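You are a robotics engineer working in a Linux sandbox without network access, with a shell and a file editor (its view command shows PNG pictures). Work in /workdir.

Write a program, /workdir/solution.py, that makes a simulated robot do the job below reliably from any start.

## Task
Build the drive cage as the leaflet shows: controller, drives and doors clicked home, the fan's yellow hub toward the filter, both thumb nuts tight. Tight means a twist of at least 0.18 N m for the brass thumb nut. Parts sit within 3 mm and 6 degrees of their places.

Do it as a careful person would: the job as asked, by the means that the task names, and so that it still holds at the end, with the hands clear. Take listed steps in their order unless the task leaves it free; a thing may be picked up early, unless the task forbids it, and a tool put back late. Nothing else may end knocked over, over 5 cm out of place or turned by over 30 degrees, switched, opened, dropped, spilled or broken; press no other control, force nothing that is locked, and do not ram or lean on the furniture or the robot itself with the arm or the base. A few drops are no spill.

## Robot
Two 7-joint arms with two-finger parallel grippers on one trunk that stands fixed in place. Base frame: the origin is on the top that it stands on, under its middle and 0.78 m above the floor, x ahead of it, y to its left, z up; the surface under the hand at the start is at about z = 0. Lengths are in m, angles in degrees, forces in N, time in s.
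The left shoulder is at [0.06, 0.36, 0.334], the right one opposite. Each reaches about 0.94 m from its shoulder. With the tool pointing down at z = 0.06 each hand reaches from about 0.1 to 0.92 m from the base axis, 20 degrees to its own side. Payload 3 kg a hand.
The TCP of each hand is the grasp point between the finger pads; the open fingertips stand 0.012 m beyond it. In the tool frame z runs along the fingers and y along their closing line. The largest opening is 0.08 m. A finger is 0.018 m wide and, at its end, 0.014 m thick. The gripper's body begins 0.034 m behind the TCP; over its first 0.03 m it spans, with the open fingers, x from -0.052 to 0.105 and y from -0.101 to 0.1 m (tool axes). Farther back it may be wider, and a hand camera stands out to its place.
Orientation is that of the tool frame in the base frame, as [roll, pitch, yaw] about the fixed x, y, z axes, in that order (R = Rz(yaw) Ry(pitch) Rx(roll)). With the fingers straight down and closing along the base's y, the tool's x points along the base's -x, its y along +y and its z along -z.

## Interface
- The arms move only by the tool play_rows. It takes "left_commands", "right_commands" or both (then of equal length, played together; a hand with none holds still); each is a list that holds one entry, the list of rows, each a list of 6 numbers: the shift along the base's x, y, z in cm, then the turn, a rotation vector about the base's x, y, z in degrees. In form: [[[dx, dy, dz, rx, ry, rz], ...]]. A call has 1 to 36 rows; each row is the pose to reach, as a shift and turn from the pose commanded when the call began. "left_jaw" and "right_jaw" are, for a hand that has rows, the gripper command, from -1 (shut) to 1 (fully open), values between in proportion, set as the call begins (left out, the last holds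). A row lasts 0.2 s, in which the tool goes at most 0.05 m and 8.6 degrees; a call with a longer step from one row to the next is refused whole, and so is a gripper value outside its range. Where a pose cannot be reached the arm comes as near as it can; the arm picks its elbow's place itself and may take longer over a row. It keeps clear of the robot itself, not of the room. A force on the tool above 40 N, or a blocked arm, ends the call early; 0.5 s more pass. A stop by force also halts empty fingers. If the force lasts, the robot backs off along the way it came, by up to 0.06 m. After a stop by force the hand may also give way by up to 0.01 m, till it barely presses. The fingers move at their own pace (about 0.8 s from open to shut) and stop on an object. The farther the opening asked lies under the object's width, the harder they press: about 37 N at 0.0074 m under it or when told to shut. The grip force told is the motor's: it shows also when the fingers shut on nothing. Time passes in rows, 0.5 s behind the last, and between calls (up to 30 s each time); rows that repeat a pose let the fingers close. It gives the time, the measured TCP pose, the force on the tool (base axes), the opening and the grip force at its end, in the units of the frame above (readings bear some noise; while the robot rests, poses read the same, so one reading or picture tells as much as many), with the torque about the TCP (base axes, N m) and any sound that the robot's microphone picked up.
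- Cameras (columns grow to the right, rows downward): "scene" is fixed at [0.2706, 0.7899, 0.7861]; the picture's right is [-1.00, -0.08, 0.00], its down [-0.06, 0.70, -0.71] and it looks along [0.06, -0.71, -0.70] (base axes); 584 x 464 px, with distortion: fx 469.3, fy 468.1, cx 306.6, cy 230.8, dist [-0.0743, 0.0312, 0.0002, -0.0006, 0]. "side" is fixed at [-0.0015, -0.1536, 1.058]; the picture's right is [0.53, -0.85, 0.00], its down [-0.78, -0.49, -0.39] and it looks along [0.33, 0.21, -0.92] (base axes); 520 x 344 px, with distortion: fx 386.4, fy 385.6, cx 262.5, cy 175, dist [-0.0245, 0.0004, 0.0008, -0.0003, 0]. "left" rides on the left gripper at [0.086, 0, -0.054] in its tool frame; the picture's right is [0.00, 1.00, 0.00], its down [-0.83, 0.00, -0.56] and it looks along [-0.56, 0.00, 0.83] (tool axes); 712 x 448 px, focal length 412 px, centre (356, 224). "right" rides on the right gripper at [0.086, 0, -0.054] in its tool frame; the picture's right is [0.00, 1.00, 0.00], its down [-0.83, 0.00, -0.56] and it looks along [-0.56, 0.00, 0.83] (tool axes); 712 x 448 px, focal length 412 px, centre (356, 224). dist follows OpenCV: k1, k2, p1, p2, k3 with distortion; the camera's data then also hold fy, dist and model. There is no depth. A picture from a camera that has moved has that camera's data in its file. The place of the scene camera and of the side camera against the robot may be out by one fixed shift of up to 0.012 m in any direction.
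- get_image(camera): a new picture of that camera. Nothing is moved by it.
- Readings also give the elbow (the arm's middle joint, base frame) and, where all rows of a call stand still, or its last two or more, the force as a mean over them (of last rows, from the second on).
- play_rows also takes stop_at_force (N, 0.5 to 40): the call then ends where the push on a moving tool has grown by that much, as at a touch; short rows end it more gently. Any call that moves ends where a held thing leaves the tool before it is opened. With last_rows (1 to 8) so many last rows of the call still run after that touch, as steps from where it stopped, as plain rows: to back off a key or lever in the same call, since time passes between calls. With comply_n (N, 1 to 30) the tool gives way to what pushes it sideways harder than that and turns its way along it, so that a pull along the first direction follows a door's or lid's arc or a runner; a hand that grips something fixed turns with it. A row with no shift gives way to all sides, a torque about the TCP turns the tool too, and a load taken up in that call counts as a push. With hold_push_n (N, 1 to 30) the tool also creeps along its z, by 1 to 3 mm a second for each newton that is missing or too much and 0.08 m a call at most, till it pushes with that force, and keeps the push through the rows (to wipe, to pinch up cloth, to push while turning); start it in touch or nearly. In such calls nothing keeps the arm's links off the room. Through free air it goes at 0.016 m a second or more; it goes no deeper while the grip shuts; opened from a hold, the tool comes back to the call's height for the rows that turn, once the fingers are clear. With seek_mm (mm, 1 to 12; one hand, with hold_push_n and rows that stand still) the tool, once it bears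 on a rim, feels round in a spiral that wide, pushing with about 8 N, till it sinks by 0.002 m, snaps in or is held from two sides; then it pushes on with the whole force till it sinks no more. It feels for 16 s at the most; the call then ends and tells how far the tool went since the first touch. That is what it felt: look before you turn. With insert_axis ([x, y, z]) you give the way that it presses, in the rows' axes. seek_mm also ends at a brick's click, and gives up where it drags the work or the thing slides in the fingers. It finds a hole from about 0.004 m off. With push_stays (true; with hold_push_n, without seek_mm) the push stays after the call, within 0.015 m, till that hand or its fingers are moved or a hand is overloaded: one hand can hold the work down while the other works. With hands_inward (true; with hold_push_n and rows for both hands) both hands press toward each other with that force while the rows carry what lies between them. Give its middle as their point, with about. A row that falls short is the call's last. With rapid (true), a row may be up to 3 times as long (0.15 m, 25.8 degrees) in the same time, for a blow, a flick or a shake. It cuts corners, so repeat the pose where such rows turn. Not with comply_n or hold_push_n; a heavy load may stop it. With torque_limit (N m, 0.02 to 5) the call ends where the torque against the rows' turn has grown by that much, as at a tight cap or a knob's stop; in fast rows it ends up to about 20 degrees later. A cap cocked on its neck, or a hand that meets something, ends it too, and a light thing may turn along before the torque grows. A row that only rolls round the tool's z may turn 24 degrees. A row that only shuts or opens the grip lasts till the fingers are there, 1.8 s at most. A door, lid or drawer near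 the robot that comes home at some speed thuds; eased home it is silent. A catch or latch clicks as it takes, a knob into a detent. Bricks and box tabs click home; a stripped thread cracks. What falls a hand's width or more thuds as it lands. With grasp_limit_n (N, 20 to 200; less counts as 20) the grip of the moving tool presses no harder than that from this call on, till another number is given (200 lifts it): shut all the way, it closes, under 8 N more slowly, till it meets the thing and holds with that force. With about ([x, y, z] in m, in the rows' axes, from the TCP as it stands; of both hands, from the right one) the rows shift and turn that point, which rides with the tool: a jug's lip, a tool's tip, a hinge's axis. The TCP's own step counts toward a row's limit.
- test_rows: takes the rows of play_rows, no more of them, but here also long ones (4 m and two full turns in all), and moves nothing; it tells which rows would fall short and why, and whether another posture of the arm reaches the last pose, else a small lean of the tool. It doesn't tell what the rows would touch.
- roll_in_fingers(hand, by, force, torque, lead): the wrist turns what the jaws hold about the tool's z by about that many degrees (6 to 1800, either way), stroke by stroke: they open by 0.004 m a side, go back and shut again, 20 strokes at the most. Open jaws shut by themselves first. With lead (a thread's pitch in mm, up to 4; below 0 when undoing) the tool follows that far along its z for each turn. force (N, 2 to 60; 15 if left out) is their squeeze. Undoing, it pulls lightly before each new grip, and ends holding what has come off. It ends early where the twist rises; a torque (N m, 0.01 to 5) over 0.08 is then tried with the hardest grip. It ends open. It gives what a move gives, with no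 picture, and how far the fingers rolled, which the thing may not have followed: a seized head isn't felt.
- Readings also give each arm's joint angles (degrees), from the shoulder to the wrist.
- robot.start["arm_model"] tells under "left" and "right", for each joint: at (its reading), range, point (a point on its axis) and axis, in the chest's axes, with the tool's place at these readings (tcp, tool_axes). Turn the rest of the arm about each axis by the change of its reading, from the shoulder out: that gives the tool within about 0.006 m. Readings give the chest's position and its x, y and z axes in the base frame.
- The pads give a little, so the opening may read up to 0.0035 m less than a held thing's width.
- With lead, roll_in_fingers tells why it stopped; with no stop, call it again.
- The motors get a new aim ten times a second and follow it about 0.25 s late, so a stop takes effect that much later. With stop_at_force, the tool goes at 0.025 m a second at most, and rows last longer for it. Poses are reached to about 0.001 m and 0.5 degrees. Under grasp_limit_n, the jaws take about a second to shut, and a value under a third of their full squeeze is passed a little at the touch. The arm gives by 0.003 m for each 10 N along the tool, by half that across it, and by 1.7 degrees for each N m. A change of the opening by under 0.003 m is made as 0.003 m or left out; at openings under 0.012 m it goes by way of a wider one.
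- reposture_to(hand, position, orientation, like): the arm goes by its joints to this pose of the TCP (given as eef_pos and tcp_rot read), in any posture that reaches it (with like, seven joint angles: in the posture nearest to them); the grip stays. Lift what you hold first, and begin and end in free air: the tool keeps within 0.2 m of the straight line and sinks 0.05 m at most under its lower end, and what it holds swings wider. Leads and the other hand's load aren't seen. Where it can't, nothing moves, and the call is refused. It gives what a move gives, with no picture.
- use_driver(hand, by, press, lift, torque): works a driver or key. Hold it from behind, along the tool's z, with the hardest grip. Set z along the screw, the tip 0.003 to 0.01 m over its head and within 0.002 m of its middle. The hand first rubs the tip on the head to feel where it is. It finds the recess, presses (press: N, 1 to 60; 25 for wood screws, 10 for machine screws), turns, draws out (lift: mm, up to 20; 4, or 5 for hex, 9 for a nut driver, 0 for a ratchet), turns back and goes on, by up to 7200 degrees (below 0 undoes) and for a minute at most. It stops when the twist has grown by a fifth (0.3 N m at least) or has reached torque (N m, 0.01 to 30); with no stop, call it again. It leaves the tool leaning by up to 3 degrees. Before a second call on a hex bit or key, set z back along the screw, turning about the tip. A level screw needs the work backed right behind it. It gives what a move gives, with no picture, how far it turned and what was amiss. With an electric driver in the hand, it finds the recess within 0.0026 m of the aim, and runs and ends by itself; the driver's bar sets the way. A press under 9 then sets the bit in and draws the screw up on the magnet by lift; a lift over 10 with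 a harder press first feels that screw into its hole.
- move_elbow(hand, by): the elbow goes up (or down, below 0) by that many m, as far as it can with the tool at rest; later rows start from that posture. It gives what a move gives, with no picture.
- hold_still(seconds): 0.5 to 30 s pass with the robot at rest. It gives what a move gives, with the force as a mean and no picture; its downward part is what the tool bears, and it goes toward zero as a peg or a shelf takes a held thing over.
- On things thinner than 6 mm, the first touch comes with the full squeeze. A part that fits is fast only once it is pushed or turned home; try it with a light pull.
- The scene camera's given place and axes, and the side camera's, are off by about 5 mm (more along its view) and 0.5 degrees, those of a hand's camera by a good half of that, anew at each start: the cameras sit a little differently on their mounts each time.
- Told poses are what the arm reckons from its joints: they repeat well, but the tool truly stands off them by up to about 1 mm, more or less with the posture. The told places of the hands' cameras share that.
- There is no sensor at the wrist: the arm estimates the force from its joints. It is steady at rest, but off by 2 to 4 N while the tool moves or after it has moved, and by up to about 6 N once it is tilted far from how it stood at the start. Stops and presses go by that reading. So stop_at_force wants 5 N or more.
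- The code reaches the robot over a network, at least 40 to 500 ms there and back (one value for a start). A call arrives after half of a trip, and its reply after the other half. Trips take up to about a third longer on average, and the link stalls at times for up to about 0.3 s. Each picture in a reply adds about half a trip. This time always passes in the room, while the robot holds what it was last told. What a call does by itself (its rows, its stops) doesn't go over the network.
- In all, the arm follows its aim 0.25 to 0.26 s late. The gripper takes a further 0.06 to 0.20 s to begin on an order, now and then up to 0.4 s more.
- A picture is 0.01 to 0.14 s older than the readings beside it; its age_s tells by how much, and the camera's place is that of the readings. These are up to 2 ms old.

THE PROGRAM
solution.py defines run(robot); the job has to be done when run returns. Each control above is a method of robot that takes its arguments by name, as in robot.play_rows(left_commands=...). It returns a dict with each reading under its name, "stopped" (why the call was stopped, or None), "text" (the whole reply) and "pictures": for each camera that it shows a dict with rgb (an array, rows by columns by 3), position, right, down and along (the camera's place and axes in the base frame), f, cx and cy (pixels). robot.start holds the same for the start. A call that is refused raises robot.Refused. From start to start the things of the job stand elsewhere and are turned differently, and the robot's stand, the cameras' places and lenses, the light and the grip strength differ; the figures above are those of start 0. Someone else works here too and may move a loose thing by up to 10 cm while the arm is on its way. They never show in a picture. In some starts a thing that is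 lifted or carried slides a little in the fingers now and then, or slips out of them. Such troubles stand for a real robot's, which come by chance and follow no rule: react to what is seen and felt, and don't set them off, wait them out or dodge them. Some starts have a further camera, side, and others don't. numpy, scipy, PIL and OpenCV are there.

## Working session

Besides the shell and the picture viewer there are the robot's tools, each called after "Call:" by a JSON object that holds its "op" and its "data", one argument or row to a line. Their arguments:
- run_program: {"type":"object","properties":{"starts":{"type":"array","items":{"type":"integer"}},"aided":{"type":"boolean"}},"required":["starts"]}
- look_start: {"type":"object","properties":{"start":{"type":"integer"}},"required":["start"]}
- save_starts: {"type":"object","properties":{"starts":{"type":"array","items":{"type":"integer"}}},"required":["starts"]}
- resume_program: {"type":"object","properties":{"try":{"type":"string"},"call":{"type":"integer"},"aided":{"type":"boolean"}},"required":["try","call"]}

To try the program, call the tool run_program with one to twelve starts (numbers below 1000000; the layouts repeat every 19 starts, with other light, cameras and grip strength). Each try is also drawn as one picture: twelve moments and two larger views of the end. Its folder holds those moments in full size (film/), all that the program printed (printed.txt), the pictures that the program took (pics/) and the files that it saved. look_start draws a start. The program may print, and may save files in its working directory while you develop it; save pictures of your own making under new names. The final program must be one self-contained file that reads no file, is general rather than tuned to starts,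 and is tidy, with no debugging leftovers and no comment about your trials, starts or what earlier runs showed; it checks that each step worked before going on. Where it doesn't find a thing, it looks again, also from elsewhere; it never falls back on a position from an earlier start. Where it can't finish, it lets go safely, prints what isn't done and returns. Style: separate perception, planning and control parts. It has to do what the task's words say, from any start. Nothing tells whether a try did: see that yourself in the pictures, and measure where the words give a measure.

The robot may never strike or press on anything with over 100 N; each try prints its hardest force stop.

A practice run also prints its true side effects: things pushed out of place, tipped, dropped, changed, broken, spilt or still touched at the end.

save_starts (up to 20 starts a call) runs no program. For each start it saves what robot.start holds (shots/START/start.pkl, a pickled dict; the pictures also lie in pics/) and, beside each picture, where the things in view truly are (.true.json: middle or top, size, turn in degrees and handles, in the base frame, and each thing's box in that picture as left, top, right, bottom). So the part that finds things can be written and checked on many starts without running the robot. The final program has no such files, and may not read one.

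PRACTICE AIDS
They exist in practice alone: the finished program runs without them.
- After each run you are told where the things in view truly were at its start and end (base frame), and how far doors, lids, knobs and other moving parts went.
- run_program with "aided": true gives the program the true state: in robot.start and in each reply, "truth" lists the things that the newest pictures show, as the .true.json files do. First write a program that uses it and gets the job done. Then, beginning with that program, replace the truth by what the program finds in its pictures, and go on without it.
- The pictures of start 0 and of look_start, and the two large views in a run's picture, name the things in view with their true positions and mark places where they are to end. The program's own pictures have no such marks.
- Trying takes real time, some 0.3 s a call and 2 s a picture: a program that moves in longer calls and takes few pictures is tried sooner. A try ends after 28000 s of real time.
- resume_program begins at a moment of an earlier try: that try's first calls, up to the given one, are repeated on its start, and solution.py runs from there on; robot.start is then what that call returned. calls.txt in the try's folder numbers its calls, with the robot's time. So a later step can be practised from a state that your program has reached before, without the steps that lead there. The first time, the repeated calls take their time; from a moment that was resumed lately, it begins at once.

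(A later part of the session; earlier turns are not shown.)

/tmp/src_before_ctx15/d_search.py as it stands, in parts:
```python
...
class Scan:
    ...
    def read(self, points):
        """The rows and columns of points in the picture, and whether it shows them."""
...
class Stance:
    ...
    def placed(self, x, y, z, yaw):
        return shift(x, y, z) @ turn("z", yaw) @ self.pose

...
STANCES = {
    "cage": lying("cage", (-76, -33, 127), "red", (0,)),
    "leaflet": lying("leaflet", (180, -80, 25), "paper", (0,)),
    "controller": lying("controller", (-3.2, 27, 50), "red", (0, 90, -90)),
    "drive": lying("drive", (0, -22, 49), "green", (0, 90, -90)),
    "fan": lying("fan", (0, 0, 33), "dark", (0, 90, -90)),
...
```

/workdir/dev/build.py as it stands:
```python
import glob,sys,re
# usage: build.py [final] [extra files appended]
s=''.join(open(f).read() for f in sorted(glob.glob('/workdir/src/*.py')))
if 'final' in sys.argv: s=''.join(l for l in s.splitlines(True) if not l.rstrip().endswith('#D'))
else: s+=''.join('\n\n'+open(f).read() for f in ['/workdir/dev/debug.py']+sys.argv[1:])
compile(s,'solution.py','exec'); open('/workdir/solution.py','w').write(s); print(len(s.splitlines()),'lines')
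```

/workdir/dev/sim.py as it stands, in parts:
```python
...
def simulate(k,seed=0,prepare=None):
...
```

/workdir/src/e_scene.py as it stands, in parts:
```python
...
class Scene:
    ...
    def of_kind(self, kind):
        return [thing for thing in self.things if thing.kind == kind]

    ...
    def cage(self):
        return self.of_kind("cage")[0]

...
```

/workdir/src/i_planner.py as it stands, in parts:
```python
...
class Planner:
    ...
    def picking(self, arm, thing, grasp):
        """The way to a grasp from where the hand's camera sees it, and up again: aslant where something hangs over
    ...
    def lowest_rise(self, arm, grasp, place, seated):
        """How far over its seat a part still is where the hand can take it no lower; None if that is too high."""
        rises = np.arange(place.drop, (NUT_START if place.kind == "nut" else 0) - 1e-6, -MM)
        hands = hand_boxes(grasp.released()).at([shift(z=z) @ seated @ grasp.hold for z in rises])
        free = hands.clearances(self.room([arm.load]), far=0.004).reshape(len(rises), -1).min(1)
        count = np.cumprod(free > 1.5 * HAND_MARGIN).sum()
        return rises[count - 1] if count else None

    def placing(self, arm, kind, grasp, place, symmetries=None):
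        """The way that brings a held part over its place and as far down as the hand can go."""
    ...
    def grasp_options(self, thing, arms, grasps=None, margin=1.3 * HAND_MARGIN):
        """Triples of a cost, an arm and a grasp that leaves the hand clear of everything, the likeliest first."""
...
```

View /workdir/v/a.png

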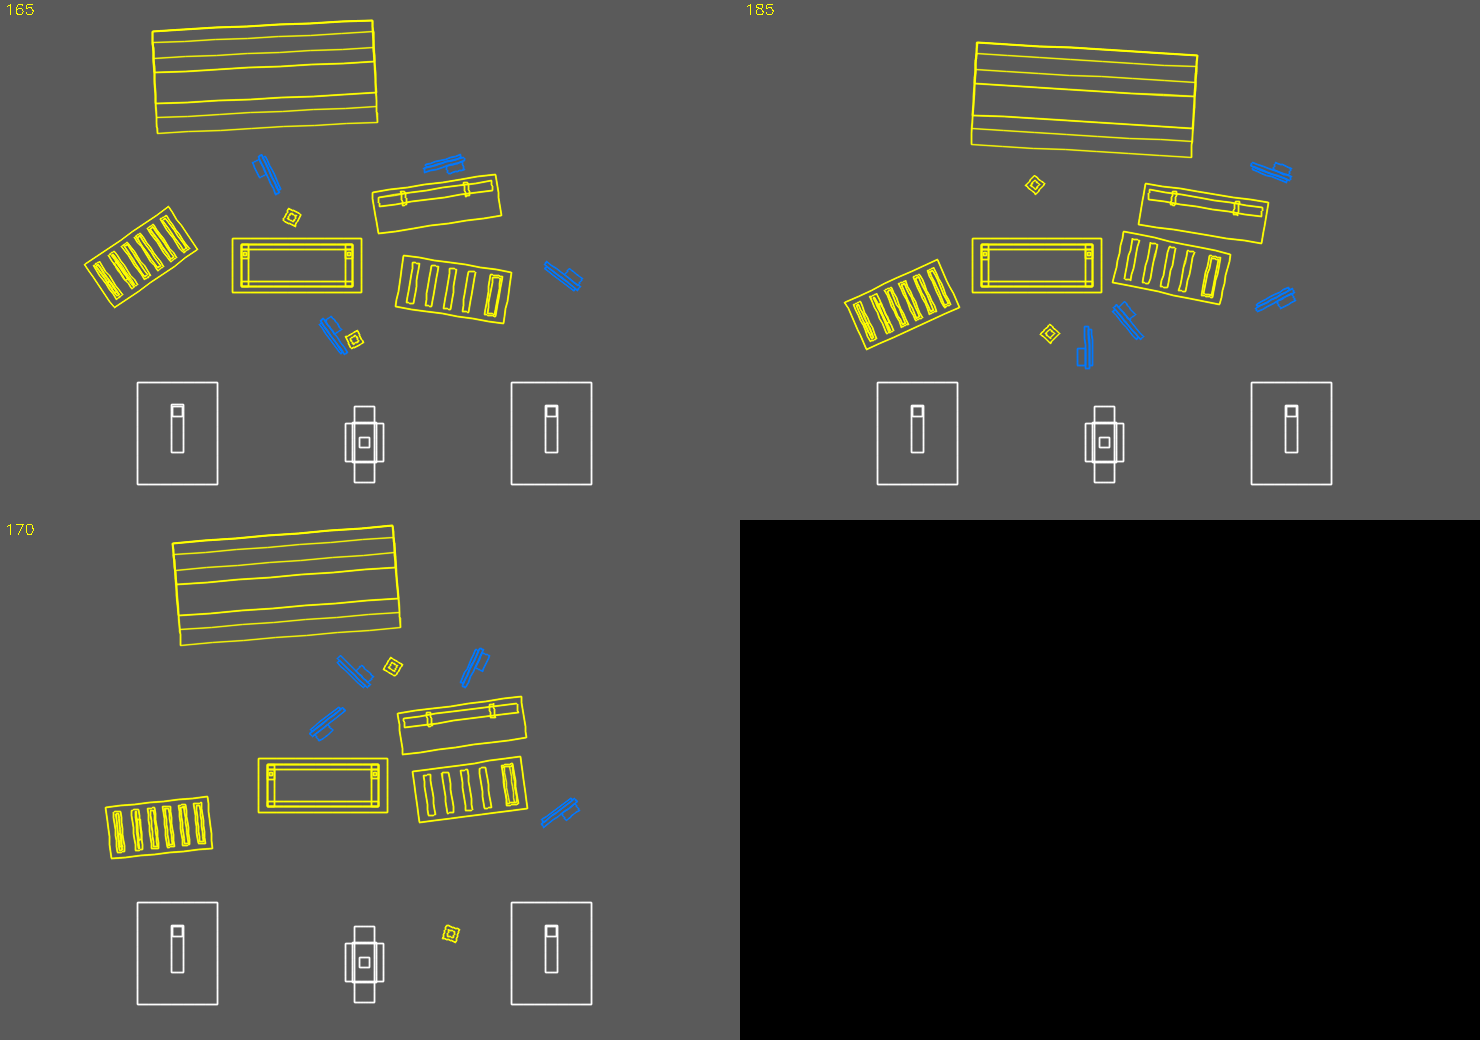

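```bash
cd /workdir; sed -n 1,94p src/h_grasps.py; grep -v "hand nut" /tmp/syn3.txt | tail -n 14| grep -v "^   " | cut -c1-110
```

```text
# --- Grasps.

class Grasp:
    """How the tool holds a part: its pose in the part's frame, the width between the pads, and the opening
    that the fingers come with. Of the grasps in one family only the best that fits is tried."""

    def __init__(self, hold, width, opening, cost=0.0, family=None, skew=None):
        self.hold, self.width, self.opening, self.cost, self.family = hold, width, opening, cost, family
        self.rough, self.skew = skew is not None, skew or 0.0  # the closing fingers swivel the part by `skew`

    def fits(self, gap):
        """Whether the fingers read as if they held the part this way."""
        if self.rough:
            return 0.0015 < gap < self.opening - 0.003
        return max(0.0015, self.width - 0.0038) < gap < self.width + 0.002

    def released(self):
        """The opening at which the fingers have let go."""
        return self.opening if self.rough else float(np.clip(self.width + RELEASE, LEAST_OPENING, 0.08))


RELEASE, LEAST_OPENING = 0.007, 0.0125
PAD = np.array(grid(np.linspace(-8, 8, 7), [0], np.linspace(-6, 10.5, 12))) * MM


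def pinches(kind, across, faces, patch, points, leans, spares=(12, 8), cost=0.0, least=0.14):
    """Grasps that close along the part's "x" or "y" on two faces. `patch` is their extent in the other two
    axes, where the TCP lies at one of `points`; all in mm. The tool leans about the closing line, and at `least`
    such a share of a pad touches."""
    axis, width, grasps = "xy".index(across), np.ptp(faces) * MM, []
    upright = turn("z", 90 - 90 * axis) @ DOWN
    for (u, v), lean, flip in grid(points, leans, (0, 180)):
        hold = shift(*np.insert([u, v], axis, np.mean(faces)) * MM) @ turn(across, lean) @ upright @ turn("z", flip)
        pad = np.delete(carry(hold, PAD), axis, 1) / MM
        touching = np.all((pad >= np.min(patch, 1)) & (pad <= np.max(patch, 1)), 1).mean()
        if touching >= least:
            grasps += [Grasp(hold, width, min(0.08, width + spare * MM),
                             cost + (1 - touching) + abs(u - points[0][0]) / 100 + 0.15 * rank,
                             (across, faces, lean, flip, round(u / 20))) for rank, spare in enumerate(spares)]
    return [g for g, room in zip(grasps, hand_room(grasps, np.eye(4), HULLS[kind])) if room > 0.8 * MM]


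def hand_room(grasps, pose, room):
    """For each grasp of a part at `pose`, the gap between the open hand and the room."""
    gaps, openings = np.zeros(len(grasps)), np.round([g.opening for g in grasps], 4)
    for opening in np.unique(openings):
        same = np.flatnonzero(openings == opening)
        tools = pose @ np.array([grasps[i].hold for i in same])
        gaps[same] = hand_boxes(opening).at(tools).clearances(room, far=0.004).reshape(len(same), -1).min(1)
    return gaps


def edge_pinches(kind, thickness, length, height):
    """Grasps on the side edges of a plate: from its top end, and from over a face for where it lies flat."""
    middle, patch = np.mean(thickness), (thickness, length)
    return (pinches(kind, "y", pm(35), patch, [(middle, height)], both_ways(22, 45), (10,), 0.8)
            + pinches(kind, "y", pm(35), patch, grid(middle + np.array(both_ways(*np.arange(0.7, 15, 0.7))), [height]),
                      both_ways(66, 75)[1:], (10,), 0.6, least=0.02))


@functools.cache
def grasps_of(kind):
    """Plates are taken by their faces, or else by their edges; doors by the ends of their grip."""
    upright = both_ways(12, 24, 34, 44)
    if kind == "controller":
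        return (pinches(kind, "x", (-4, 4), (pm(19.5), (3, 52.5)), grid((0, 7, -7), (46, 49, 52)), upright, (10, 8))
                + edge_pinches(kind, (-8, 1), pm(55), 46))
    if kind == "drive":
        return (pinches(kind, "x", pm(3.5), (pm(35), pm(50)), grid((0, 12, -12, 24, -24), (43, 47)), upright)
                + edge_pinches(kind, pm(3.5), pm(50), 43))
    if kind == "fan":
        return (pinches(kind, "x", pm(7.5), (pm(35), pm(35)), grid((0, 12, -12), (30,)), upright)
                + edge_pinches(kind, pm(7.5), pm(35), 29))
    if kind == "filter":
        return (pinches(kind, "x", pm(2.5), ((-28, -4), (40, 64)), grid((-16,), (58, 61)), upright)
                + edge_pinches(kind, pm(2.5), (-64, 46), 38))
    if kind == "door":
        return pinches(kind, "y", (-34.3, -2.3), (pm(4), (-0.9, 14.4)), grid([0, *range(-12, 13)], range(7, 19)),
                       both_ways(15, 70, 80, 100, 115), (10, 6))
    if kind == "bar":
        return pinches(kind, "y", pm(9), (pm(110), pm(4)), grid((0, 38, -38, 44, -44), (4, 9.5)), (0,), (10, 7))
    return [Grasp(turn("z", yaw) @ g.hold, g.width, g.opening, g.cost, yaw) for yaw in range(0, 360, 30)
            for g in pinches(kind, "y", pm(12.8), (pm(9), (-2.5, 6.5)), [(0, 7.5), (0, 10)], (0,))[::2]]


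@functools.cache
def skin_of(kind):
    """Points all over a part's surface."""
    shape, random, points = SHAPES[kind], np.random.default_rng(0), [SHAPES[kind].points]
    for eye in grid(*[pm(1)] * 3):
        aims = random.uniform(shape.corners.min(0), shape.corners.max(0), (1500, 3))
        depth = shape.cast(np.array(eye, float), unit(aims - eye))[0]
188:0 OK | cpu 74 robot 1336 calls 584 pics 203 picks 32 drops 7 {'door: the left arm was stopped: the held th
189:0 OK | cpu 70 robot 1072 calls 443 pics 157 picks 21 drops 0 {"nut: it isn't where it was": 1}
190:0 FAILED at 13: the nut doesn't go into its place | cpu 105 robot 2257 calls 889 pics 537 picks 19 drops 0
191:0 OK | cpu 100 robot 1301 calls 553 pics 193 picks 27 drops 3 {"drive: it can't be made out in the fingers
```

```bash
cd /workdir; cat > /tmp/d185.py <<'E'
import sys; sys.argv=['x']
exec(open('/workdir/dev/sim.py').read())
print_=lambda *a: sys.stdout.write(' '.join(map(fmt,a))+'\n')
def prep(j):
    t=j.scene.of_kind('controller')[0]; P=j.planner; place=j.places[0]
    for si in (1,2):
      for yaw in (0,90,180,270):
        t.pose=STANCES['controller'][si].placed(.55,.42,0,yaw); t0=time.time()
        O=P.grasp_options(t,j.arms[:1]); print_('pose',t.pose,len(O))
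        for c,a,g in O:
            pl=P.placing(a,'controller',g,place); pk=P.picking(a,t,g)
            print_('   ',c,g.family,g.hold,'placing',pl and pl.cost,P.lowest_rise(a,g,place,j.scene.cage.pose@place.pose),'picking',pk and pk.cost)
        if yaw==0 and si==1: continue
    raise SystemExit
simulate(185,prepare=prep)
E
OMP_NUM_THREADS=1 python3 /tmp/d185.py | cut -c1-200
```

```text
pose <550.0 420.0 4.0|-0.0 90.0 0.0> 4
    1.37 ('y', (-35, 35), -75, 0, -1) <-11.2 0.0 46.0|180.0 75.0 180.0> placing 2.00 0.08 picking 0.44
    1.37 ('y', (-35, 35), -75, 180, -1) <-11.2 0.0 46.0|180.0 -75.0 0.0> placing 1.43 0.02 picking 1.07
    1.56 ('y', (-35, 35), -66, 0, -1) <-12.6 0.0 46.0|180.0 66.0 180.0> placing 2.11 0.07 picking 0.42
    1.56 ('y', (-35, 35), -66, 180, -1) <-12.6 0.0 46.0|180.0 -66.0 0.0> placing 1.55 0.02 picking 1.06
pose <550.0 420.0 4.0|-90.0 90.0 0.0> 4
    1.37 ('y', (-35, 35), -75, 0, -1) <-11.2 0.0 46.0|180.0 75.0 180.0> placing 2.00 0.08 picking 0.43
    1.37 ('y', (-35, 35), -75, 180, -1) <-11.2 0.0 46.0|180.0 -75.0 0.0> placing 1.43 0.02 picking 1.01
    1.56 ('y', (-35, 35), -66, 0, -1) <-12.6 0.0 46.0|180.0 66.0 180.0> placing 2.11 0.07 picking 0.40
    1.56 ('y', (-35, 35), -66, 180, -1) <-12.6 0.0 46.0|180.0 -66.0 0.0> placing 1.55 0.02 picking 0.99
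pose <550.0 420.0 4.0|-180.0 90.0 0.0> 4
    1.37 ('y', (-35, 35), -75, 0, -1) <-11.2 0.0 46.0|180.0 75.0 180.0> placing 2.00 0.08 picking 2.39
    1.37 ('y', (-35, 35), -75, 180, -1) <-11.2 0.0 46.0|180.0 -75.0 0.0> placing 1.43 0.02 picking 0.80
    1.56 ('y', (-35, 35), -66, 0, -1) <-12.6 0.0 46.0|180.0 66.0 180.0> placing 2.11 0.07 picking 2.61
    1.56 ('y', (-35, 35), -66, 180, -1) <-12.6 0.0 46.0|180.0 -66.0 0.0> placing 1.55 0.02 picking 2.24
pose <550.0 420.0 4.0|90.0 90.0 0.0> 4
    1.37 ('y', (-35, 35), -75, 0, -1) <-11.2 0.0 46.0|180.0 75.0 180.0> placing 2.00 0.08 picking 0.88
    1.37 ('y', (-35, 35), -75, 180, -1) <-11.2 0.0 46.0|180.0 -75.0 0.0> placing 1.43 0.02 picking 1.28
    1.56 ('y', (-35, 35), -66, 0, -1) <-12.6 0.0 46.0|180.0 66.0 180.0> placing 2.11 0.07 picking 0.89
    1.56 ('y', (-35, 35), -66, 180, -1) <-12.6 0.0 46.0|180.0 -66.0 0.0> placing 1.55 0.02 picking 1.65
pose <550.0 420.0 4.1|0.0 -90.0 0.0> 2
    1.82 ('y', (-35, 35), 75, 0, 1) <11.2 0.0 46.0|180.0 -75.0 180.0> placing None 0.04 picking 0.80
    1.82 ('y', (-35, 35), 75, 180, 1) <11.2 0.0 46.0|-180.0 75.0 0.0> placing None None picking 2.39
pose <550.0 420.0 4.1|90.0 -90.0 0.0> 2
    1.82 ('y', (-35, 35), 75, 0, 1) <11.2 0.0 46.0|180.0 -75.0 180.0> placing None 0.04 picking 1.28
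    1.82 ('y', (-35, 35), 75, 180, 1) <11.2 0.0 46.0|-180.0 75.0 0.0> placing None None picking 0.88
pose <550.0 420.0 4.1|180.0 -90.0 0.0> 2
    1.82 ('y', (-35, 35), 75, 0, 1) <11.2 0.0 46.0|180.0 -75.0 180.0> placing None 0.04 picking 1.07
    1.82 ('y', (-35, 35), 75, 180, 1) <11.2 0.0 46.0|-180.0 75.0 0.0> placing None None picking 0.44
pose <550.0 420.0 4.1|-90.0 -90.0 0.0> 2
    1.82 ('y', (-35, 35), 75, 0, 1) <11.2 0.0 46.0|180.0 -75.0 180.0> placing None 0.04 picking 1.01
    1.82 ('y', (-35, 35), 75, 180, 1) <11.2 0.0 46.0|-180.0 75.0 0.0> placing None None picking 0.43
```

```bash
cd /workdir; cat > /tmp/flat.py <<'E'
import sys; sys.argv=['x']
exec(open('/workdir/dev/sim.py').read())
print_=lambda *a: sys.stdout.write(' '.join(map(fmt,a))+'\n')
def prep(j):
    P=j.planner; line='cage %s '%(j.scene.cage.pose[:2,3]*1e3).round()
    for pi in (0,1,4,5,6):
        place=j.places[pi]; t=j.scene.of_kind(place.kind)[-1]
        for si in (1,2):
            t.pose=STANCES[place.kind][si].placed(.55,.45,0,0); O=P.grasp_options(t,j.arms[:1])
            j.scene.things.remove(t)
            c=[min([w.cost for _,_,g in O if (w:=P.placing(a,place.kind,g,place))],default=9.9) for a in j.arms]
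            j.scene.things.append(t); line+=' %s%d%s %.1f/%.1f'%(place.kind[:2],pi,'+-'[si-1],*c)
        t.pose=j.scene.cage.pose@place.pose; t.place=place
    print_(line.replace('9.9',' - ')); raise SystemExit
for k in (0,1,2,3,4,6,9,12,15):
    try: simulate(k,prepare=prep)
    except SystemExit: pass
E
OMP_NUM_THREADS=1 python3 /tmp/flat.py
```

```text
cage [340. 130.]  co0+ 1.5/ -  co0-  - / -  dr1+ 2.0/ -  dr1-  - / -  dr4+ 1.6/0.8 dr4-  - / -  fa5+ 1.0/0.6 fa5-  - / -  fi6+ 0.9/0.9 fi6- 1.8/0.8
cage [290. 180.]  co0+  - / -  co0-  - / -  dr1+  - / -  dr1- 0.5/1.2 dr4+  - / -  dr4- 1.3/1.1 fa5+  - / -  fa5-  - / -  fi6+  - / -  fi6- 0.5/1.0
cage [340.  30.]  co0+ 1.9/0.8 co0-  - / -  dr1+ 1.3/0.9 dr1- 0.4/1.1 dr4+ 0.7/0.6 dr4- 0.4/1.1 fa5+ 0.9/0.6 fa5-  - / -  fi6+ 0.8/0.6 fi6- 0.4/0.9
cage [290. -20.]  co0+ 2.5/0.9 co0-  - / -  dr1+ 1.5/0.8 dr1- 0.4/1.0 dr4+ 0.8/0.5 dr4- 0.7/2.2 fa5+ 0.9/0.6 fa5-  - / -  fi6+ 0.9/1.2 fi6- 1.5/3.2
cage [290.  30.]  co0+ 3.4/1.7 co0-  - / -  dr1+ 2.9/1.1 dr1- 0.4/1.1 dr4+ 1.0/0.8 dr4- 0.4/1.2 fa5+ 0.9/0.5 fa5-  - / -  fi6+ 0.9/0.6 fi6- 0.7/2.6
cage [340. -71.]  co0+  - / -  co0-  - / -  dr1+  - / -  dr1-  - / -  dr4+  - / -  dr4-  - / -  fa5+  - / -  fa5-  - / -  fi6+  - / -  fi6-  - / - 
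cage [240.  79.]  co0+  - / -  co0-  - / -  dr1+ 3.9/ -  dr1- 0.8/1.3 dr4+ 2.9/1.6 dr4- 0.9/1.0 fa5+ 2.4/1.0 fa5-  - / -  fi6+ 1.6/1.3 fi6- 0.9/1.7
cage [290. 130.]  co0+  - / -  co0-  - / -  dr1+  - / -  dr1-  - / -  dr4+ 3.5/1.8 dr4-  - / -  fa5+ 2.7/0.9 fa5-  - / -  fi6+ 2.5/0.9 fi6- 1.5/0.9
cage [340.  80.]  co0+  - / -  co0-  - / -  dr1+  - / -  dr1- 0.4/1.2 dr4+  - / -  dr4- 0.4/1.2 fa5+ 1.0/0.5 fa5-  - / -  fi6+ 0.9/1.6 fi6- 0.4/0.9
```

```bash
cd /workdir; pgrep -af sim.py | head; cat /tmp/syn3.txt 2>/dev/null | tail -40; wc -l src/*.py; ls tries 2>/dev/null | tail -3; ls
```

```text
18557 xargs -P 2 -n 1 timeout 900 python3 /workdir/dev/sim.py
18859 timeout 900 python3 /workdir/dev/sim.py 193
18861 timeout 900 python3 /workdir/dev/sim.py 194
184:0 OK | cpu 45 robot 1207 calls 499 pics 183 picks 24 drops 3 {'drive: the left arm was stopped: the held thing left the tool': 1, 'drive: no hand can take it as it lies': 1, 'fan: the right arm was stopped: the held thing left the tool': 1, 'door: it has slid in the fingers': 1, 'door: the right arm was stopped: the held thing left the tool': 1}
      drag drive
      COLLISION rows right hand nut -5.98 <362.3 29.5 160.6|180.0 0.0 -45.0>
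      COLLISION rows right hand nut -5.35 <362.2 -170.5 160.7|-180.0 0.0 180.0>
186:0 OK | cpu 73 robot 1046 calls 424 pics 151 picks 19 drops 0 {"nut: it isn't where it was": 1}
      COLLISION rows right hand nut -3.46 <361.9 230.3 160.4|180.0 0.0 -45.0>
      COLLISION rows left hand nut -3.42 <362.3 30.4 160.4|-180.0 -0.0 135.0>
185:0 FAILED at 0: the controller doesn't go into its place | cpu 463 robot 422 calls 191 pics 73 picks 2 drops 2 {'controller: the left arm was stopped: the held thing left the tool': 1, "controller: it can't be made out in the fingers": 1, 'controller: no hand can take it as it lies': 12}
      drag controller
      drag controller
      drag controller
      drag controller
      drag controller
      drag controller
      drag controller
      drag controller
188:0 OK | cpu 74 robot 1336 calls 584 pics 203 picks 32 drops 7 {'door: the left arm was stopped: the held thing left the tool': 3, 'door: the right arm was stopped: the held thing left the tool': 1, 'bar: the right arm was stopped: the held thing left the tool': 1, "nut: it isn't where it was": 1, "nut: it can't be made out in the fingers": 1, 'nut: the right arm was stopped: the held thing left the tool': 1, 'nut: the left arm was stopped: the held thing left the tool': 1}
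      COLLISION rows left load table -2.94 <476.0 241.9 22.7|-180.0 -50.0 -60.0>
      COLLISION rows left hand nut -3.44 <362.0 -70.1 160.3|-180.0 -0.0 135.0>
189:0 OK | cpu 70 robot 1072 calls 443 pics 157 picks 21 drops 0 {"nut: it isn't where it was": 1}
      COLLISION rows right hand nut -3.44 <362.6 130.0 160.5|180.0 -0.0 -135.0>
      COLLISION rows right hand nut -5.36 <362.7 -70.0 160.5|180.0 0.0 -90.0>
190:0 FAILED at 13: the nut doesn't go into its place | cpu 105 robot 2257 calls 889 pics 537 picks 19 drops 0 {"door: it isn't where it was": 1, 'nut: the left arm was stopped: the held thing left the tool': 1, "nut: the nut can't be found": 13}
      COLLISION rows right hand nut -3.42 <361.9 230.0 160.4|180.0 -0.0 -135.0>
191:0 OK | cpu 100 robot 1301 calls 553 pics 193 picks 27 drops 3 {"drive: it can't be made out in the fingers": 1, 'drive: the left arm was stopped: the held thing left the tool': 1, 'drive: no hand can take it as it lies': 1, 'door: the left arm was stopped: the held thing left the tool': 1, "nut: it isn't where it was": 1, 'nut: the right arm was stopped: the held thing left the tool': 1}
      drag drive
      COLLISION rows right hand nut -5.36 <361.8 129.9 160.2|180.0 -0.0 -180.0>
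      COLLISION rows right hand nut -5.97 <361.5 -70.1 160.3|180.0 -0.0 -135.0>
192:0 OK | cpu 65 robot 1089 calls 454 pics 160 picks 21 drops 0 {"nut: it isn't where it was": 2}
      COLLISION rows right hand nut -3.45 <361.9 180.0 160.1|180.0 0.0 -45.0>
      COLLISION rows right hand nut -3.44 <361.9 -20.0 160.2|-180.0 0.0 -135.0>
187:0 FAILED at 0: the controller doesn't go into its place | cpu 785 robot 475 calls 196 pics 70 picks 1 drops 1 {'controller: the left arm was stopped: the held thing left the tool': 1, 'controller: no hand can take it as it lies': 13}
      drag controller
      drag controller
      drag controller
      drag controller
      drag controller
      drag controller
      drag controller
      drag controller
   290 src/a_geometry.py
   112 src/b_shapes.py
   239 src/c_edges.py
   224 src/d_search.py
   132 src/d_tumbled.py
   223 src/e_scene.py
   164 src/e_view.py
   110 src/f_kinematics.py
    64 src/g_clearance.py
   173 src/h_grasps.py
   520 src/i_planner.py
   268 src/j_motion.py
   560 src/k_job.py
  3079 total
dev
pics
runs
shots
solution.py
src
start0
v
```

```bash
cd /workdir; pkill -f xargs; pkill -f sim.py; python3 dev/build.py final && python3 dev/unused.py; awk 'length>120' solution.py | wc -l; wc solution.py; grep -n "open(\|#D\|pickle\|truth" solution.py | head
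```

```text
3038 lines
never used: [('run', 3029)]
undefined: set()
0
  3038  19903 166339 solution.py
```

Call:
{"op": "run_program", "data": {
  "starts": [77,85,67,68,69,70,71],
  "aided": false
}}

```text
start 77: the program ran to its end; ended at 1636 s after 695 calls; force stops 0; side effects: none; picture: runs/050_start77/film.png
truly, at the start (base frame, m): cage fan middle [0.277, -0.179, 0.043], turned -92.0 degrees; dust filter middle [0.337, 0.574, 0.072], turned -106.0 degrees; lock bar middle [0.41, -0.105, 0.019], turned -90.0 degrees; slim drive middle [0.294, 0.424, 0.058], turned -106.0 degrees; slim drive middle [0.302, 0.453, 0.058], turned -106.0 degrees; slim drive middle [0.31, 0.482, 0.058], turned -106.0 degrees; slim drive middle [0.318, 0.511, 0.058], turned -106.0 degrees; bay door middle [0.565, -0.01, 0.011], turned -155.0 degrees; bay door middle [0.417, 0.232, 0.011], turned -55.0 degrees; bay door middle [0.188, -0.089, 0.011], turned 173.0 degrees; bay door middle [0.188, 0.066, 0.011], turned -179.0 degrees; brass thumb nut middle [0.468, 0.127, 0.007], turned 16.0 degrees; brass thumb nut middle [0.135, -0.235, 0.007], turned 66.0 degrees; controller board middle [0.327, 0.539, 0.063], turned -106.0 degrees; lock bar rest middle [0.39, -0.105, 0.008], turned -90.0 degrees; drive rest middle [0.315, 0.499, 0.014], turned -106.0 degrees
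truly, at the end (base frame, m): cage fan middle [0.29, 0.128, 0.097], turned -90.0 degrees; dust filter middle [0.29, 0.1, 0.084], turned -90.0 degrees; lock bar middle [0.312, 0.181, 0.139], turned -90.0 degrees; slim drive middle [0.29, 0.206, 0.07], turned -90.0 degrees; slim drive middle [0.29, 0.158, 0.07], turned -90.0 degrees; slim drive middle [0.29, 0.182, 0.07], turned -90.0 degrees; slim drive middle [0.29, 0.23, 0.07], turned -90.0 degrees; bay door middle [0.29, 0.23, 0.136], turned -90.0 degrees; bay door middle [0.29, 0.182, 0.136], turned -90.0 degrees; bay door middle [0.29, 0.206, 0.136], turned -90.0 degrees; bay door middle [0.29, 0.158, 0.136], turned -90.0 degrees; brass thumb nut middle [0.312, 0.28, 0.15], turned -21.0 degrees; brass thumb nut middle [0.312, 0.08, 0.15], turned 72.0 degrees; controller board middle [0.29, 0.253, 0.075], turned -90.0 degrees; drive rest middle [0.315, 0.499, 0.014], turned -106.0 degrees; drive cage leaflet middle [0.651, 0.276, 0.133], turned -91.0 degrees
door: it isn't where it was
The drive cage is built.

start 85: the program ran to its end; ended at 1423 s after 625 calls; force stops 2, the hardest at 40 N; side effects: none; picture: runs/050_start85/film.png
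truly, at the start (base frame, m): cage fan middle [0.231, -0.291, 0.043], turned -87.0 degrees; dust filter middle [0.361, 0.409, 0.072], turned -98.0 degrees; lock bar middle [0.36, -0.205, 0.019], turned -90.0 degrees; slim drive middle [0.338, 0.255, 0.058], turned -98.0 degrees; slim drive middle [0.343, 0.285, 0.058], turned -98.0 degrees; slim drive middle [0.347, 0.314, 0.058], turned -98.0 degrees; slim drive middle [0.351, 0.344, 0.058], turned -98.0 degrees; bay door middle [0.134, -0.098, 0.011], turned 0.0 degrees; bay door middle [0.388, 0.1, 0.011], turned 51.0 degrees; bay door middle [0.433, -0.225, 0.011], turned 87.0 degrees; bay door middle [0.131, -0.023, 0.011], turned -60.0 degrees; brass thumb nut middle [0.464, -0.175, 0.007], turned 111.0 degrees; brass thumb nut middle [0.397, -0.028, 0.007], turned 98.0 degrees; controller board middle [0.356, 0.373, 0.063], turned -98.0 degrees; drive cage leaflet middle [0.557, 0.077, 0.133], turned -93.0 degrees; drive rest middle [0.35, 0.332, 0.014], turned -98.0 degrees
truly, at the end (base frame, m): cage fan middle [0.24, 0.028, 0.097], turned -90.0 degrees; dust filter middle [0.24, 0.0, 0.084], turned -90.0 degrees; lock bar middle [0.262, 0.079, 0.139], turned 90.0 degrees; slim drive middle [0.24, 0.106, 0.07], turned -90.0 degrees; slim drive middle [0.24, 0.082, 0.07], turned -90.0 degrees; slim drive middle [0.24, 0.058, 0.07], turned -90.0 degrees; slim drive middle [0.24, 0.13, 0.07], turned -90.0 degrees; bay door middle [0.24, 0.082, 0.136], turned -90.0 degrees; bay door middle [0.24, 0.13, 0.136], turned -90.0 degrees; bay door middle [0.24, 0.106, 0.136], turned -90.0 degrees; bay door middle [0.24, 0.058, 0.136], turned -90.0 degrees; brass thumb nut middle [0.262, -0.02, 0.15], turned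 152.0 degrees; brass thumb nut middle [0.262, 0.18, 0.15], turned 64.0 degrees; controller board middle [0.24, 0.153, 0.075], turned -90.0 degrees; drive rest middle [0.35, 0.332, 0.014], turned -98.0 degrees
door: the right arm didn't get there: stopped (right hand): the held thing left the tool; the commanded pose is now the measured one
The drive cage is built.

start 67: the program ran to its end; ended at 1476 s after 678 calls; force stops 0; side effects: none; picture: runs/050_start67/film.png
truly, at the start (base frame, m): cage fan middle [0.324, -0.346, 0.043], turned -92.0 degrees; dust filter middle [0.441, 0.38, 0.072], turned -125.0 degrees; lock bar middle [0.459, -0.248, 0.019], turned -90.0 degrees; slim drive middle [0.351, 0.252, 0.058], turned -125.0 degrees; slim drive middle [0.368, 0.277, 0.058], turned -125.0 degrees; slim drive middle [0.385, 0.301, 0.058], turned -125.0 degrees; slim drive middle [0.402, 0.326, 0.058], turned -125.0 degrees; bay door middle [0.447, -0.007, 0.011], turned 20.0 degrees; bay door middle [0.532, -0.2, 0.011], turned 1.0 degrees; bay door middle [0.517, -0.049, 0.011], turned 137.0 degrees; bay door middle [0.194, -0.264, 0.011], turned 107.0 degrees; brass thumb nut middle [0.618, -0.27, 0.007], turned 29.0 degrees; brass thumb nut middle [0.599, -0.188, 0.007], turned 36.0 degrees; controller board middle [0.419, 0.35, 0.063], turned -125.0 degrees; drive cage leaflet middle [0.677, 0.166, 0.133], turned -92.0 degrees; drive rest middle [0.396, 0.316, 0.014], turned -125.0 degrees
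truly, at the end (base frame, m): cage fan middle [0.34, -0.022, 0.097], turned -90.0 degrees; dust filter middle [0.34, -0.05, 0.084], turned -90.0 degrees; lock bar middle [0.362, 0.03, 0.139], turned -90.0 degrees; slim drive middle [0.34, 0.056, 0.07], turned -90.0 degrees; slim drive middle [0.34, 0.08, 0.07], turned -90.0 degrees; slim drive middle [0.34, 0.032, 0.07], turned -90.0 degrees; slim drive middle [0.34, 0.008, 0.07], turned -90.0 degrees; bay door middle [0.34, 0.08, 0.136], turned -90.0 degrees; bay door middle [0.34, 0.056, 0.136], turned -90.0 degrees; bay door middle [0.34, 0.032, 0.136], turned -90.0 degrees; bay door middle [0.34, 0.008, 0.136], turned -90.0 degrees; brass thumb nut middle [0.362, -0.07, 0.15], turned 38.0 degrees; brass thumb nut middle [0.362, 0.13, 0.15], turned 35.0 degrees; controller board middle [0.34, 0.103, 0.075], turned -90.0 degrees; drive rest middle [0.396, 0.316, 0.014], turned -125.0 degrees; bay door rest middle [0.327, -0.268, 0.01], turned -92.0 degrees
door: the right arm didn't get there: stopped (right hand): the held thing left the tool; the commanded pose is now the measured one
nut: the fingers didn't close on it
nut: it isn't where it was
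The drive cage is built.

start 68: the program ran to its end; ended at 1653 s after 655 calls; force stops 0; side effects: none; picture: runs/050_start68/film.png
truly, at the start (base frame, m): cage fan middle [0.144, -0.193, 0.043], turned -122.0 degrees; dust filter middle [0.227, 0.45, 0.072], turned -55.0 degrees; lock bar middle [0.4, -0.148, 0.019], turned -87.0 degrees; slim drive middle [0.316, 0.322, 0.058], turned -55.0 degrees; slim drive middle [0.299, 0.346, 0.058], turned -55.0 degrees; slim drive middle [0.282, 0.371, 0.058], turned -55.0 degrees; slim drive middle [0.265, 0.395, 0.058], turned -55.0 degrees; bay door middle [0.452, 0.162, 0.011], turned 92.0 degrees; bay door middle [0.508, -0.27, 0.011], turned -28.0 degrees; bay door middle [0.107, -0.095, 0.011], turned 14.0 degrees; bay door middle [0.546, -0.038, 0.011], turned 22.0 degrees; brass thumb nut middle [0.477, -0.028, 0.007], turned 27.0 degrees; brass thumb nut middle [0.272, -0.323, 0.007], turned -36.0 degrees; controller board middle [0.248, 0.42, 0.063], turned -55.0 degrees; drive cage leaflet middle [0.665, 0.265, 0.133], turned -80.0 degrees; lock bar rest middle [0.38, -0.149, 0.008], turned -87.0 degrees
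truly, at the end (base frame, m): cage fan middle [0.339, 0.078, 0.097], turned -90.0 degrees; dust filter middle [0.34, 0.05, 0.084], turned -90.0 degrees; lock bar middle [0.362, 0.13, 0.139], turned -90.0 degrees; slim drive middle [0.34, 0.18, 0.07], turned -90.0 degrees; slim drive middle [0.34, 0.108, 0.07], turned -90.0 degrees; slim drive middle [0.34, 0.132, 0.07], turned -90.0 degrees; slim drive middle [0.34, 0.156, 0.07], turned -90.0 degrees; bay door middle [0.34, 0.132, 0.136], turned -90.0 degrees; bay door middle [0.34, 0.18, 0.136], turned -90.0 degrees; bay door middle [0.34, 0.108, 0.136], turned -90.0 degrees; bay door middle [0.34, 0.156, 0.136], turned -90.0 degrees; brass thumb nut middle [0.362, 0.23, 0.15], turned 30.0 degrees; brass thumb nut middle [0.362, 0.03, 0.15], turned -18.0 degrees; controller board middle [0.34, 0.203, 0.075], turned -90.0 degrees; drive rest middle [0.272, 0.386, 0.014], turned -55.0 degrees
nut: the fingers didn't close on it
nut: it isn't where it was
The drive cage is built.

start 69: the program ran to its end; ended at 1862 s after 813 calls; force stops 1, the hardest at 40 N; side effects: none; picture: runs/050_start69/film.png
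truly, at the start (base frame, m): cage fan middle [0.265, -0.228, 0.043], turned -90.0 degrees; dust filter middle [0.354, 0.468, 0.072], turned -125.0 degrees; lock bar middle [0.41, -0.155, 0.019], turned -90.0 degrees; slim drive middle [0.265, 0.339, 0.058], turned -125.0 degrees; slim drive middle [0.282, 0.364, 0.058], turned -125.0 degrees; slim drive middle [0.299, 0.389, 0.058], turned -125.0 degrees; slim drive middle [0.316, 0.413, 0.058], turned -125.0 degrees; bay door middle [0.387, 0.074, 0.011], turned 14.0 degrees; bay door middle [0.307, -0.061, 0.02], turned 14.0 degrees; bay door middle [0.178, -0.143, 0.011], turned -10.0 degrees; bay door middle [0.463, -0.121, 0.011], turned -9.0 degrees; brass thumb nut middle [0.526, -0.205, 0.007], turned 146.0 degrees; brass thumb nut middle [0.368, -0.332, 0.007], turned -1.0 degrees; controller board middle [0.333, 0.437, 0.063], turned -125.0 degrees; lock bar rest middle [0.39, -0.155, 0.008], turned -90.0 degrees; drive cage leaflet middle [0.616, 0.115, 0.133], turned -90.0 degrees
truly, at the end (base frame, m): cage fan middle [0.29, 0.078, 0.097], turned -90.0 degrees; dust filter middle [0.29, 0.051, 0.084], turned -90.0 degrees; lock bar middle [0.312, 0.13, 0.139], turned -90.0 degrees; slim drive middle [0.29, 0.108, 0.07], turned -90.0 degrees; slim drive middle [0.29, 0.132, 0.07], turned -90.0 degrees; slim drive middle [0.29, 0.156, 0.07], turned -90.0 degrees; slim drive middle [0.29, 0.18, 0.07], turned -90.0 degrees; bay door middle [0.29, 0.132, 0.136], turned -90.0 degrees; bay door middle [0.29, 0.156, 0.136], turned -90.0 degrees; bay door middle [0.29, 0.108, 0.136], turned -90.0 degrees; bay door middle [0.29, 0.18, 0.136], turned -90.0 degrees; brass thumb nut middle [0.312, 0.23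, 0.15], turned 125.0 degrees; brass thumb nut middle [0.312, 0.03, 0.15], turned -66.0 degrees; controller board middle [0.29, 0.203, 0.075], turned -90.0 degrees; drive rest middle [0.309, 0.403, 0.014], turned -125.0 degrees
door: it isn't where it was
door: the left arm didn't get there: stopped (left hand): the held thing left the tool; the commanded pose is now the measured one
door: the right arm was stopped: stopped in row 7 (right hand): the held thing left the tool; the commanded pose is now the measured one
door: the right arm didn't get there: stopped (right hand): the held thing left the tool; the commanded pose is now the measured one
door: no hand gets a good hold of it
The drive cage is built.

start 70: the program ran to its end; ended at 1505 s after 625 calls; force stops 0; side effects: none; picture: runs/050_start70/film.png
truly, at the start (base frame, m): cage fan middle [0.193, -0.249, 0.043], turned -121.0 degrees; dust filter middle [0.333, 0.495, 0.072], turned -64.0 degrees; lock bar middle [0.469, -0.106, 0.019], turned -86.0 degrees; slim drive middle [0.402, 0.355, 0.058], turned -64.0 degrees; slim drive middle [0.389, 0.382, 0.058], turned -64.0 degrees; slim drive middle [0.375, 0.409, 0.058], turned -64.0 degrees; slim drive middle [0.362, 0.436, 0.058], turned -64.0 degrees; bay door middle [0.394, -0.265, 0.011], turned 159.0 degrees; bay door middle [0.428, 0.099, 0.011], turned -152.0 degrees; bay door middle [0.229, -0.005, 0.011], turned -54.0 degrees; bay door middle [0.331, -0.039, 0.013], turned -105.0 degrees; brass thumb nut middle [0.571, 0.013, 0.007], turned 13.0 degrees; brass thumb nut middle [0.558, -0.089, 0.007], turned 36.0 degrees; controller board middle [0.349, 0.463, 0.063], turned -64.0 degrees; drive cage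 leaflet middle [0.724, 0.079, 0.133], turned -90.0 degrees; lock bar rest middle [0.449, -0.108, 0.008], turned -86.0 degrees
truly, at the end (base frame, m): cage fan middle [0.339, 0.078, 0.097], turned -90.0 degrees; dust filter middle [0.34, 0.049, 0.084], turned -90.0 degrees; lock bar middle [0.362, 0.131, 0.139], turned -90.0 degrees; slim drive middle [0.34, 0.156, 0.07], turned -90.0 degrees; slim drive middle [0.34, 0.18, 0.07], turned -90.0 degrees; slim drive middle [0.34, 0.132, 0.07], turned -90.0 degrees; slim drive middle [0.34, 0.108, 0.07], turned -90.0 degrees; bay door middle [0.34, 0.156, 0.136], turned -90.0 degrees; bay door middle [0.34, 0.108, 0.136], turned -90.0 degrees; bay door middle [0.34, 0.132, 0.136], turned -90.0 degrees; bay door middle [0.34, 0.18, 0.136], turned -90.0 degrees; brass thumb nut middle [0.362, 0.03, 0.15], turned 15.0 degrees; brass thumb nut middle [0.362, 0.23, 0.15], turned 44.0 degrees; controller board middle [0.34, 0.203, 0.075], turned -90.0 degrees; drive rest middle [0.368, 0.425, 0.014], turned -64.0 degrees
fan: the left arm fell short
fan: the left arm fell short
fan: the left arm fell short
The drive cage is built.

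start 71: the program ran to its end; ended at 1584 s after 618 calls; force stops 0; side effects: none; picture: runs/050_start71/film.png
truly, at the start (base frame, m): cage fan middle [0.176, -0.206, 0.043], turned -91.0 degrees; dust filter middle [0.261, 0.373, 0.072], turned -80.0 degrees; lock bar middle [0.349, -0.289, 0.019], turned -75.0 degrees; slim drive middle [0.288, 0.219, 0.058], turned -80.0 degrees; slim drive middle [0.283, 0.249, 0.058], turned -80.0 degrees; slim drive middle [0.277, 0.279, 0.058], turned -80.0 degrees; slim drive middle [0.272, 0.308, 0.058], turned -80.0 degrees; bay door middle [0.511, -0.247, 0.011], turned -126.0 degrees; bay door middle [0.046, -0.157, 0.011], turned -74.0 degrees; bay door middle [0.484, -0.159, 0.011], turned 96.0 degrees; bay door middle [0.467, 0.017, 0.011], turned -170.0 degrees; brass thumb nut middle [0.39, 0.001, 0.007], turned 21.0 degrees; brass thumb nut middle [0.467, -0.107, 0.007], turned 157.0 degrees; controller board middle [0.267, 0.337, 0.063], turned -80.0 degrees; drive cage leaflet middle [0.639, 0.115, 0.133], turned -94.0 degrees; lock bar rest middle [0.329, -0.294, 0.008], turned -75.0 degrees
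truly, at the end (base frame, m): cage fan middle [0.29, -0.022, 0.097], turned -90.0 degrees; dust filter middle [0.29, -0.05, 0.084], turned -90.0 degrees; lock bar middle [0.312, 0.03, 0.139], turned -90.0 degrees; slim drive middle [0.29, 0.08, 0.07], turned -90.0 degrees; slim drive middle [0.29, 0.056, 0.07], turned -90.0 degrees; slim drive middle [0.29, 0.008, 0.07], turned -90.0 degrees; slim drive middle [0.29, 0.032, 0.07], turned -90.0 degrees; bay door middle [0.29, 0.08, 0.136], turned -90.0 degrees; bay door middle [0.29, 0.008, 0.136], turned -90.0 degrees; bay door middle [0.29, 0.056, 0.136], turned -90.0 degrees; bay door middle [0.29, 0.032, 0.136], turned -90.0 degrees; brass thumb nut middle [0.312, -0.07, 0.15], turned -37.0 degrees; brass thumb nut middle [0.312, 0.13, 0.15], turned 147.0 degrees; controller board middle [0.29, 0.103, 0.075], turned -90.0 degrees; lock bar rest middle [0.329, -0.294, 0.008], turned -75.0 degrees; drive rest middle [0.274, 0.296, 0.014], turned -80.0 degrees
filter: it isn't where it was
The drive cage is built.
```

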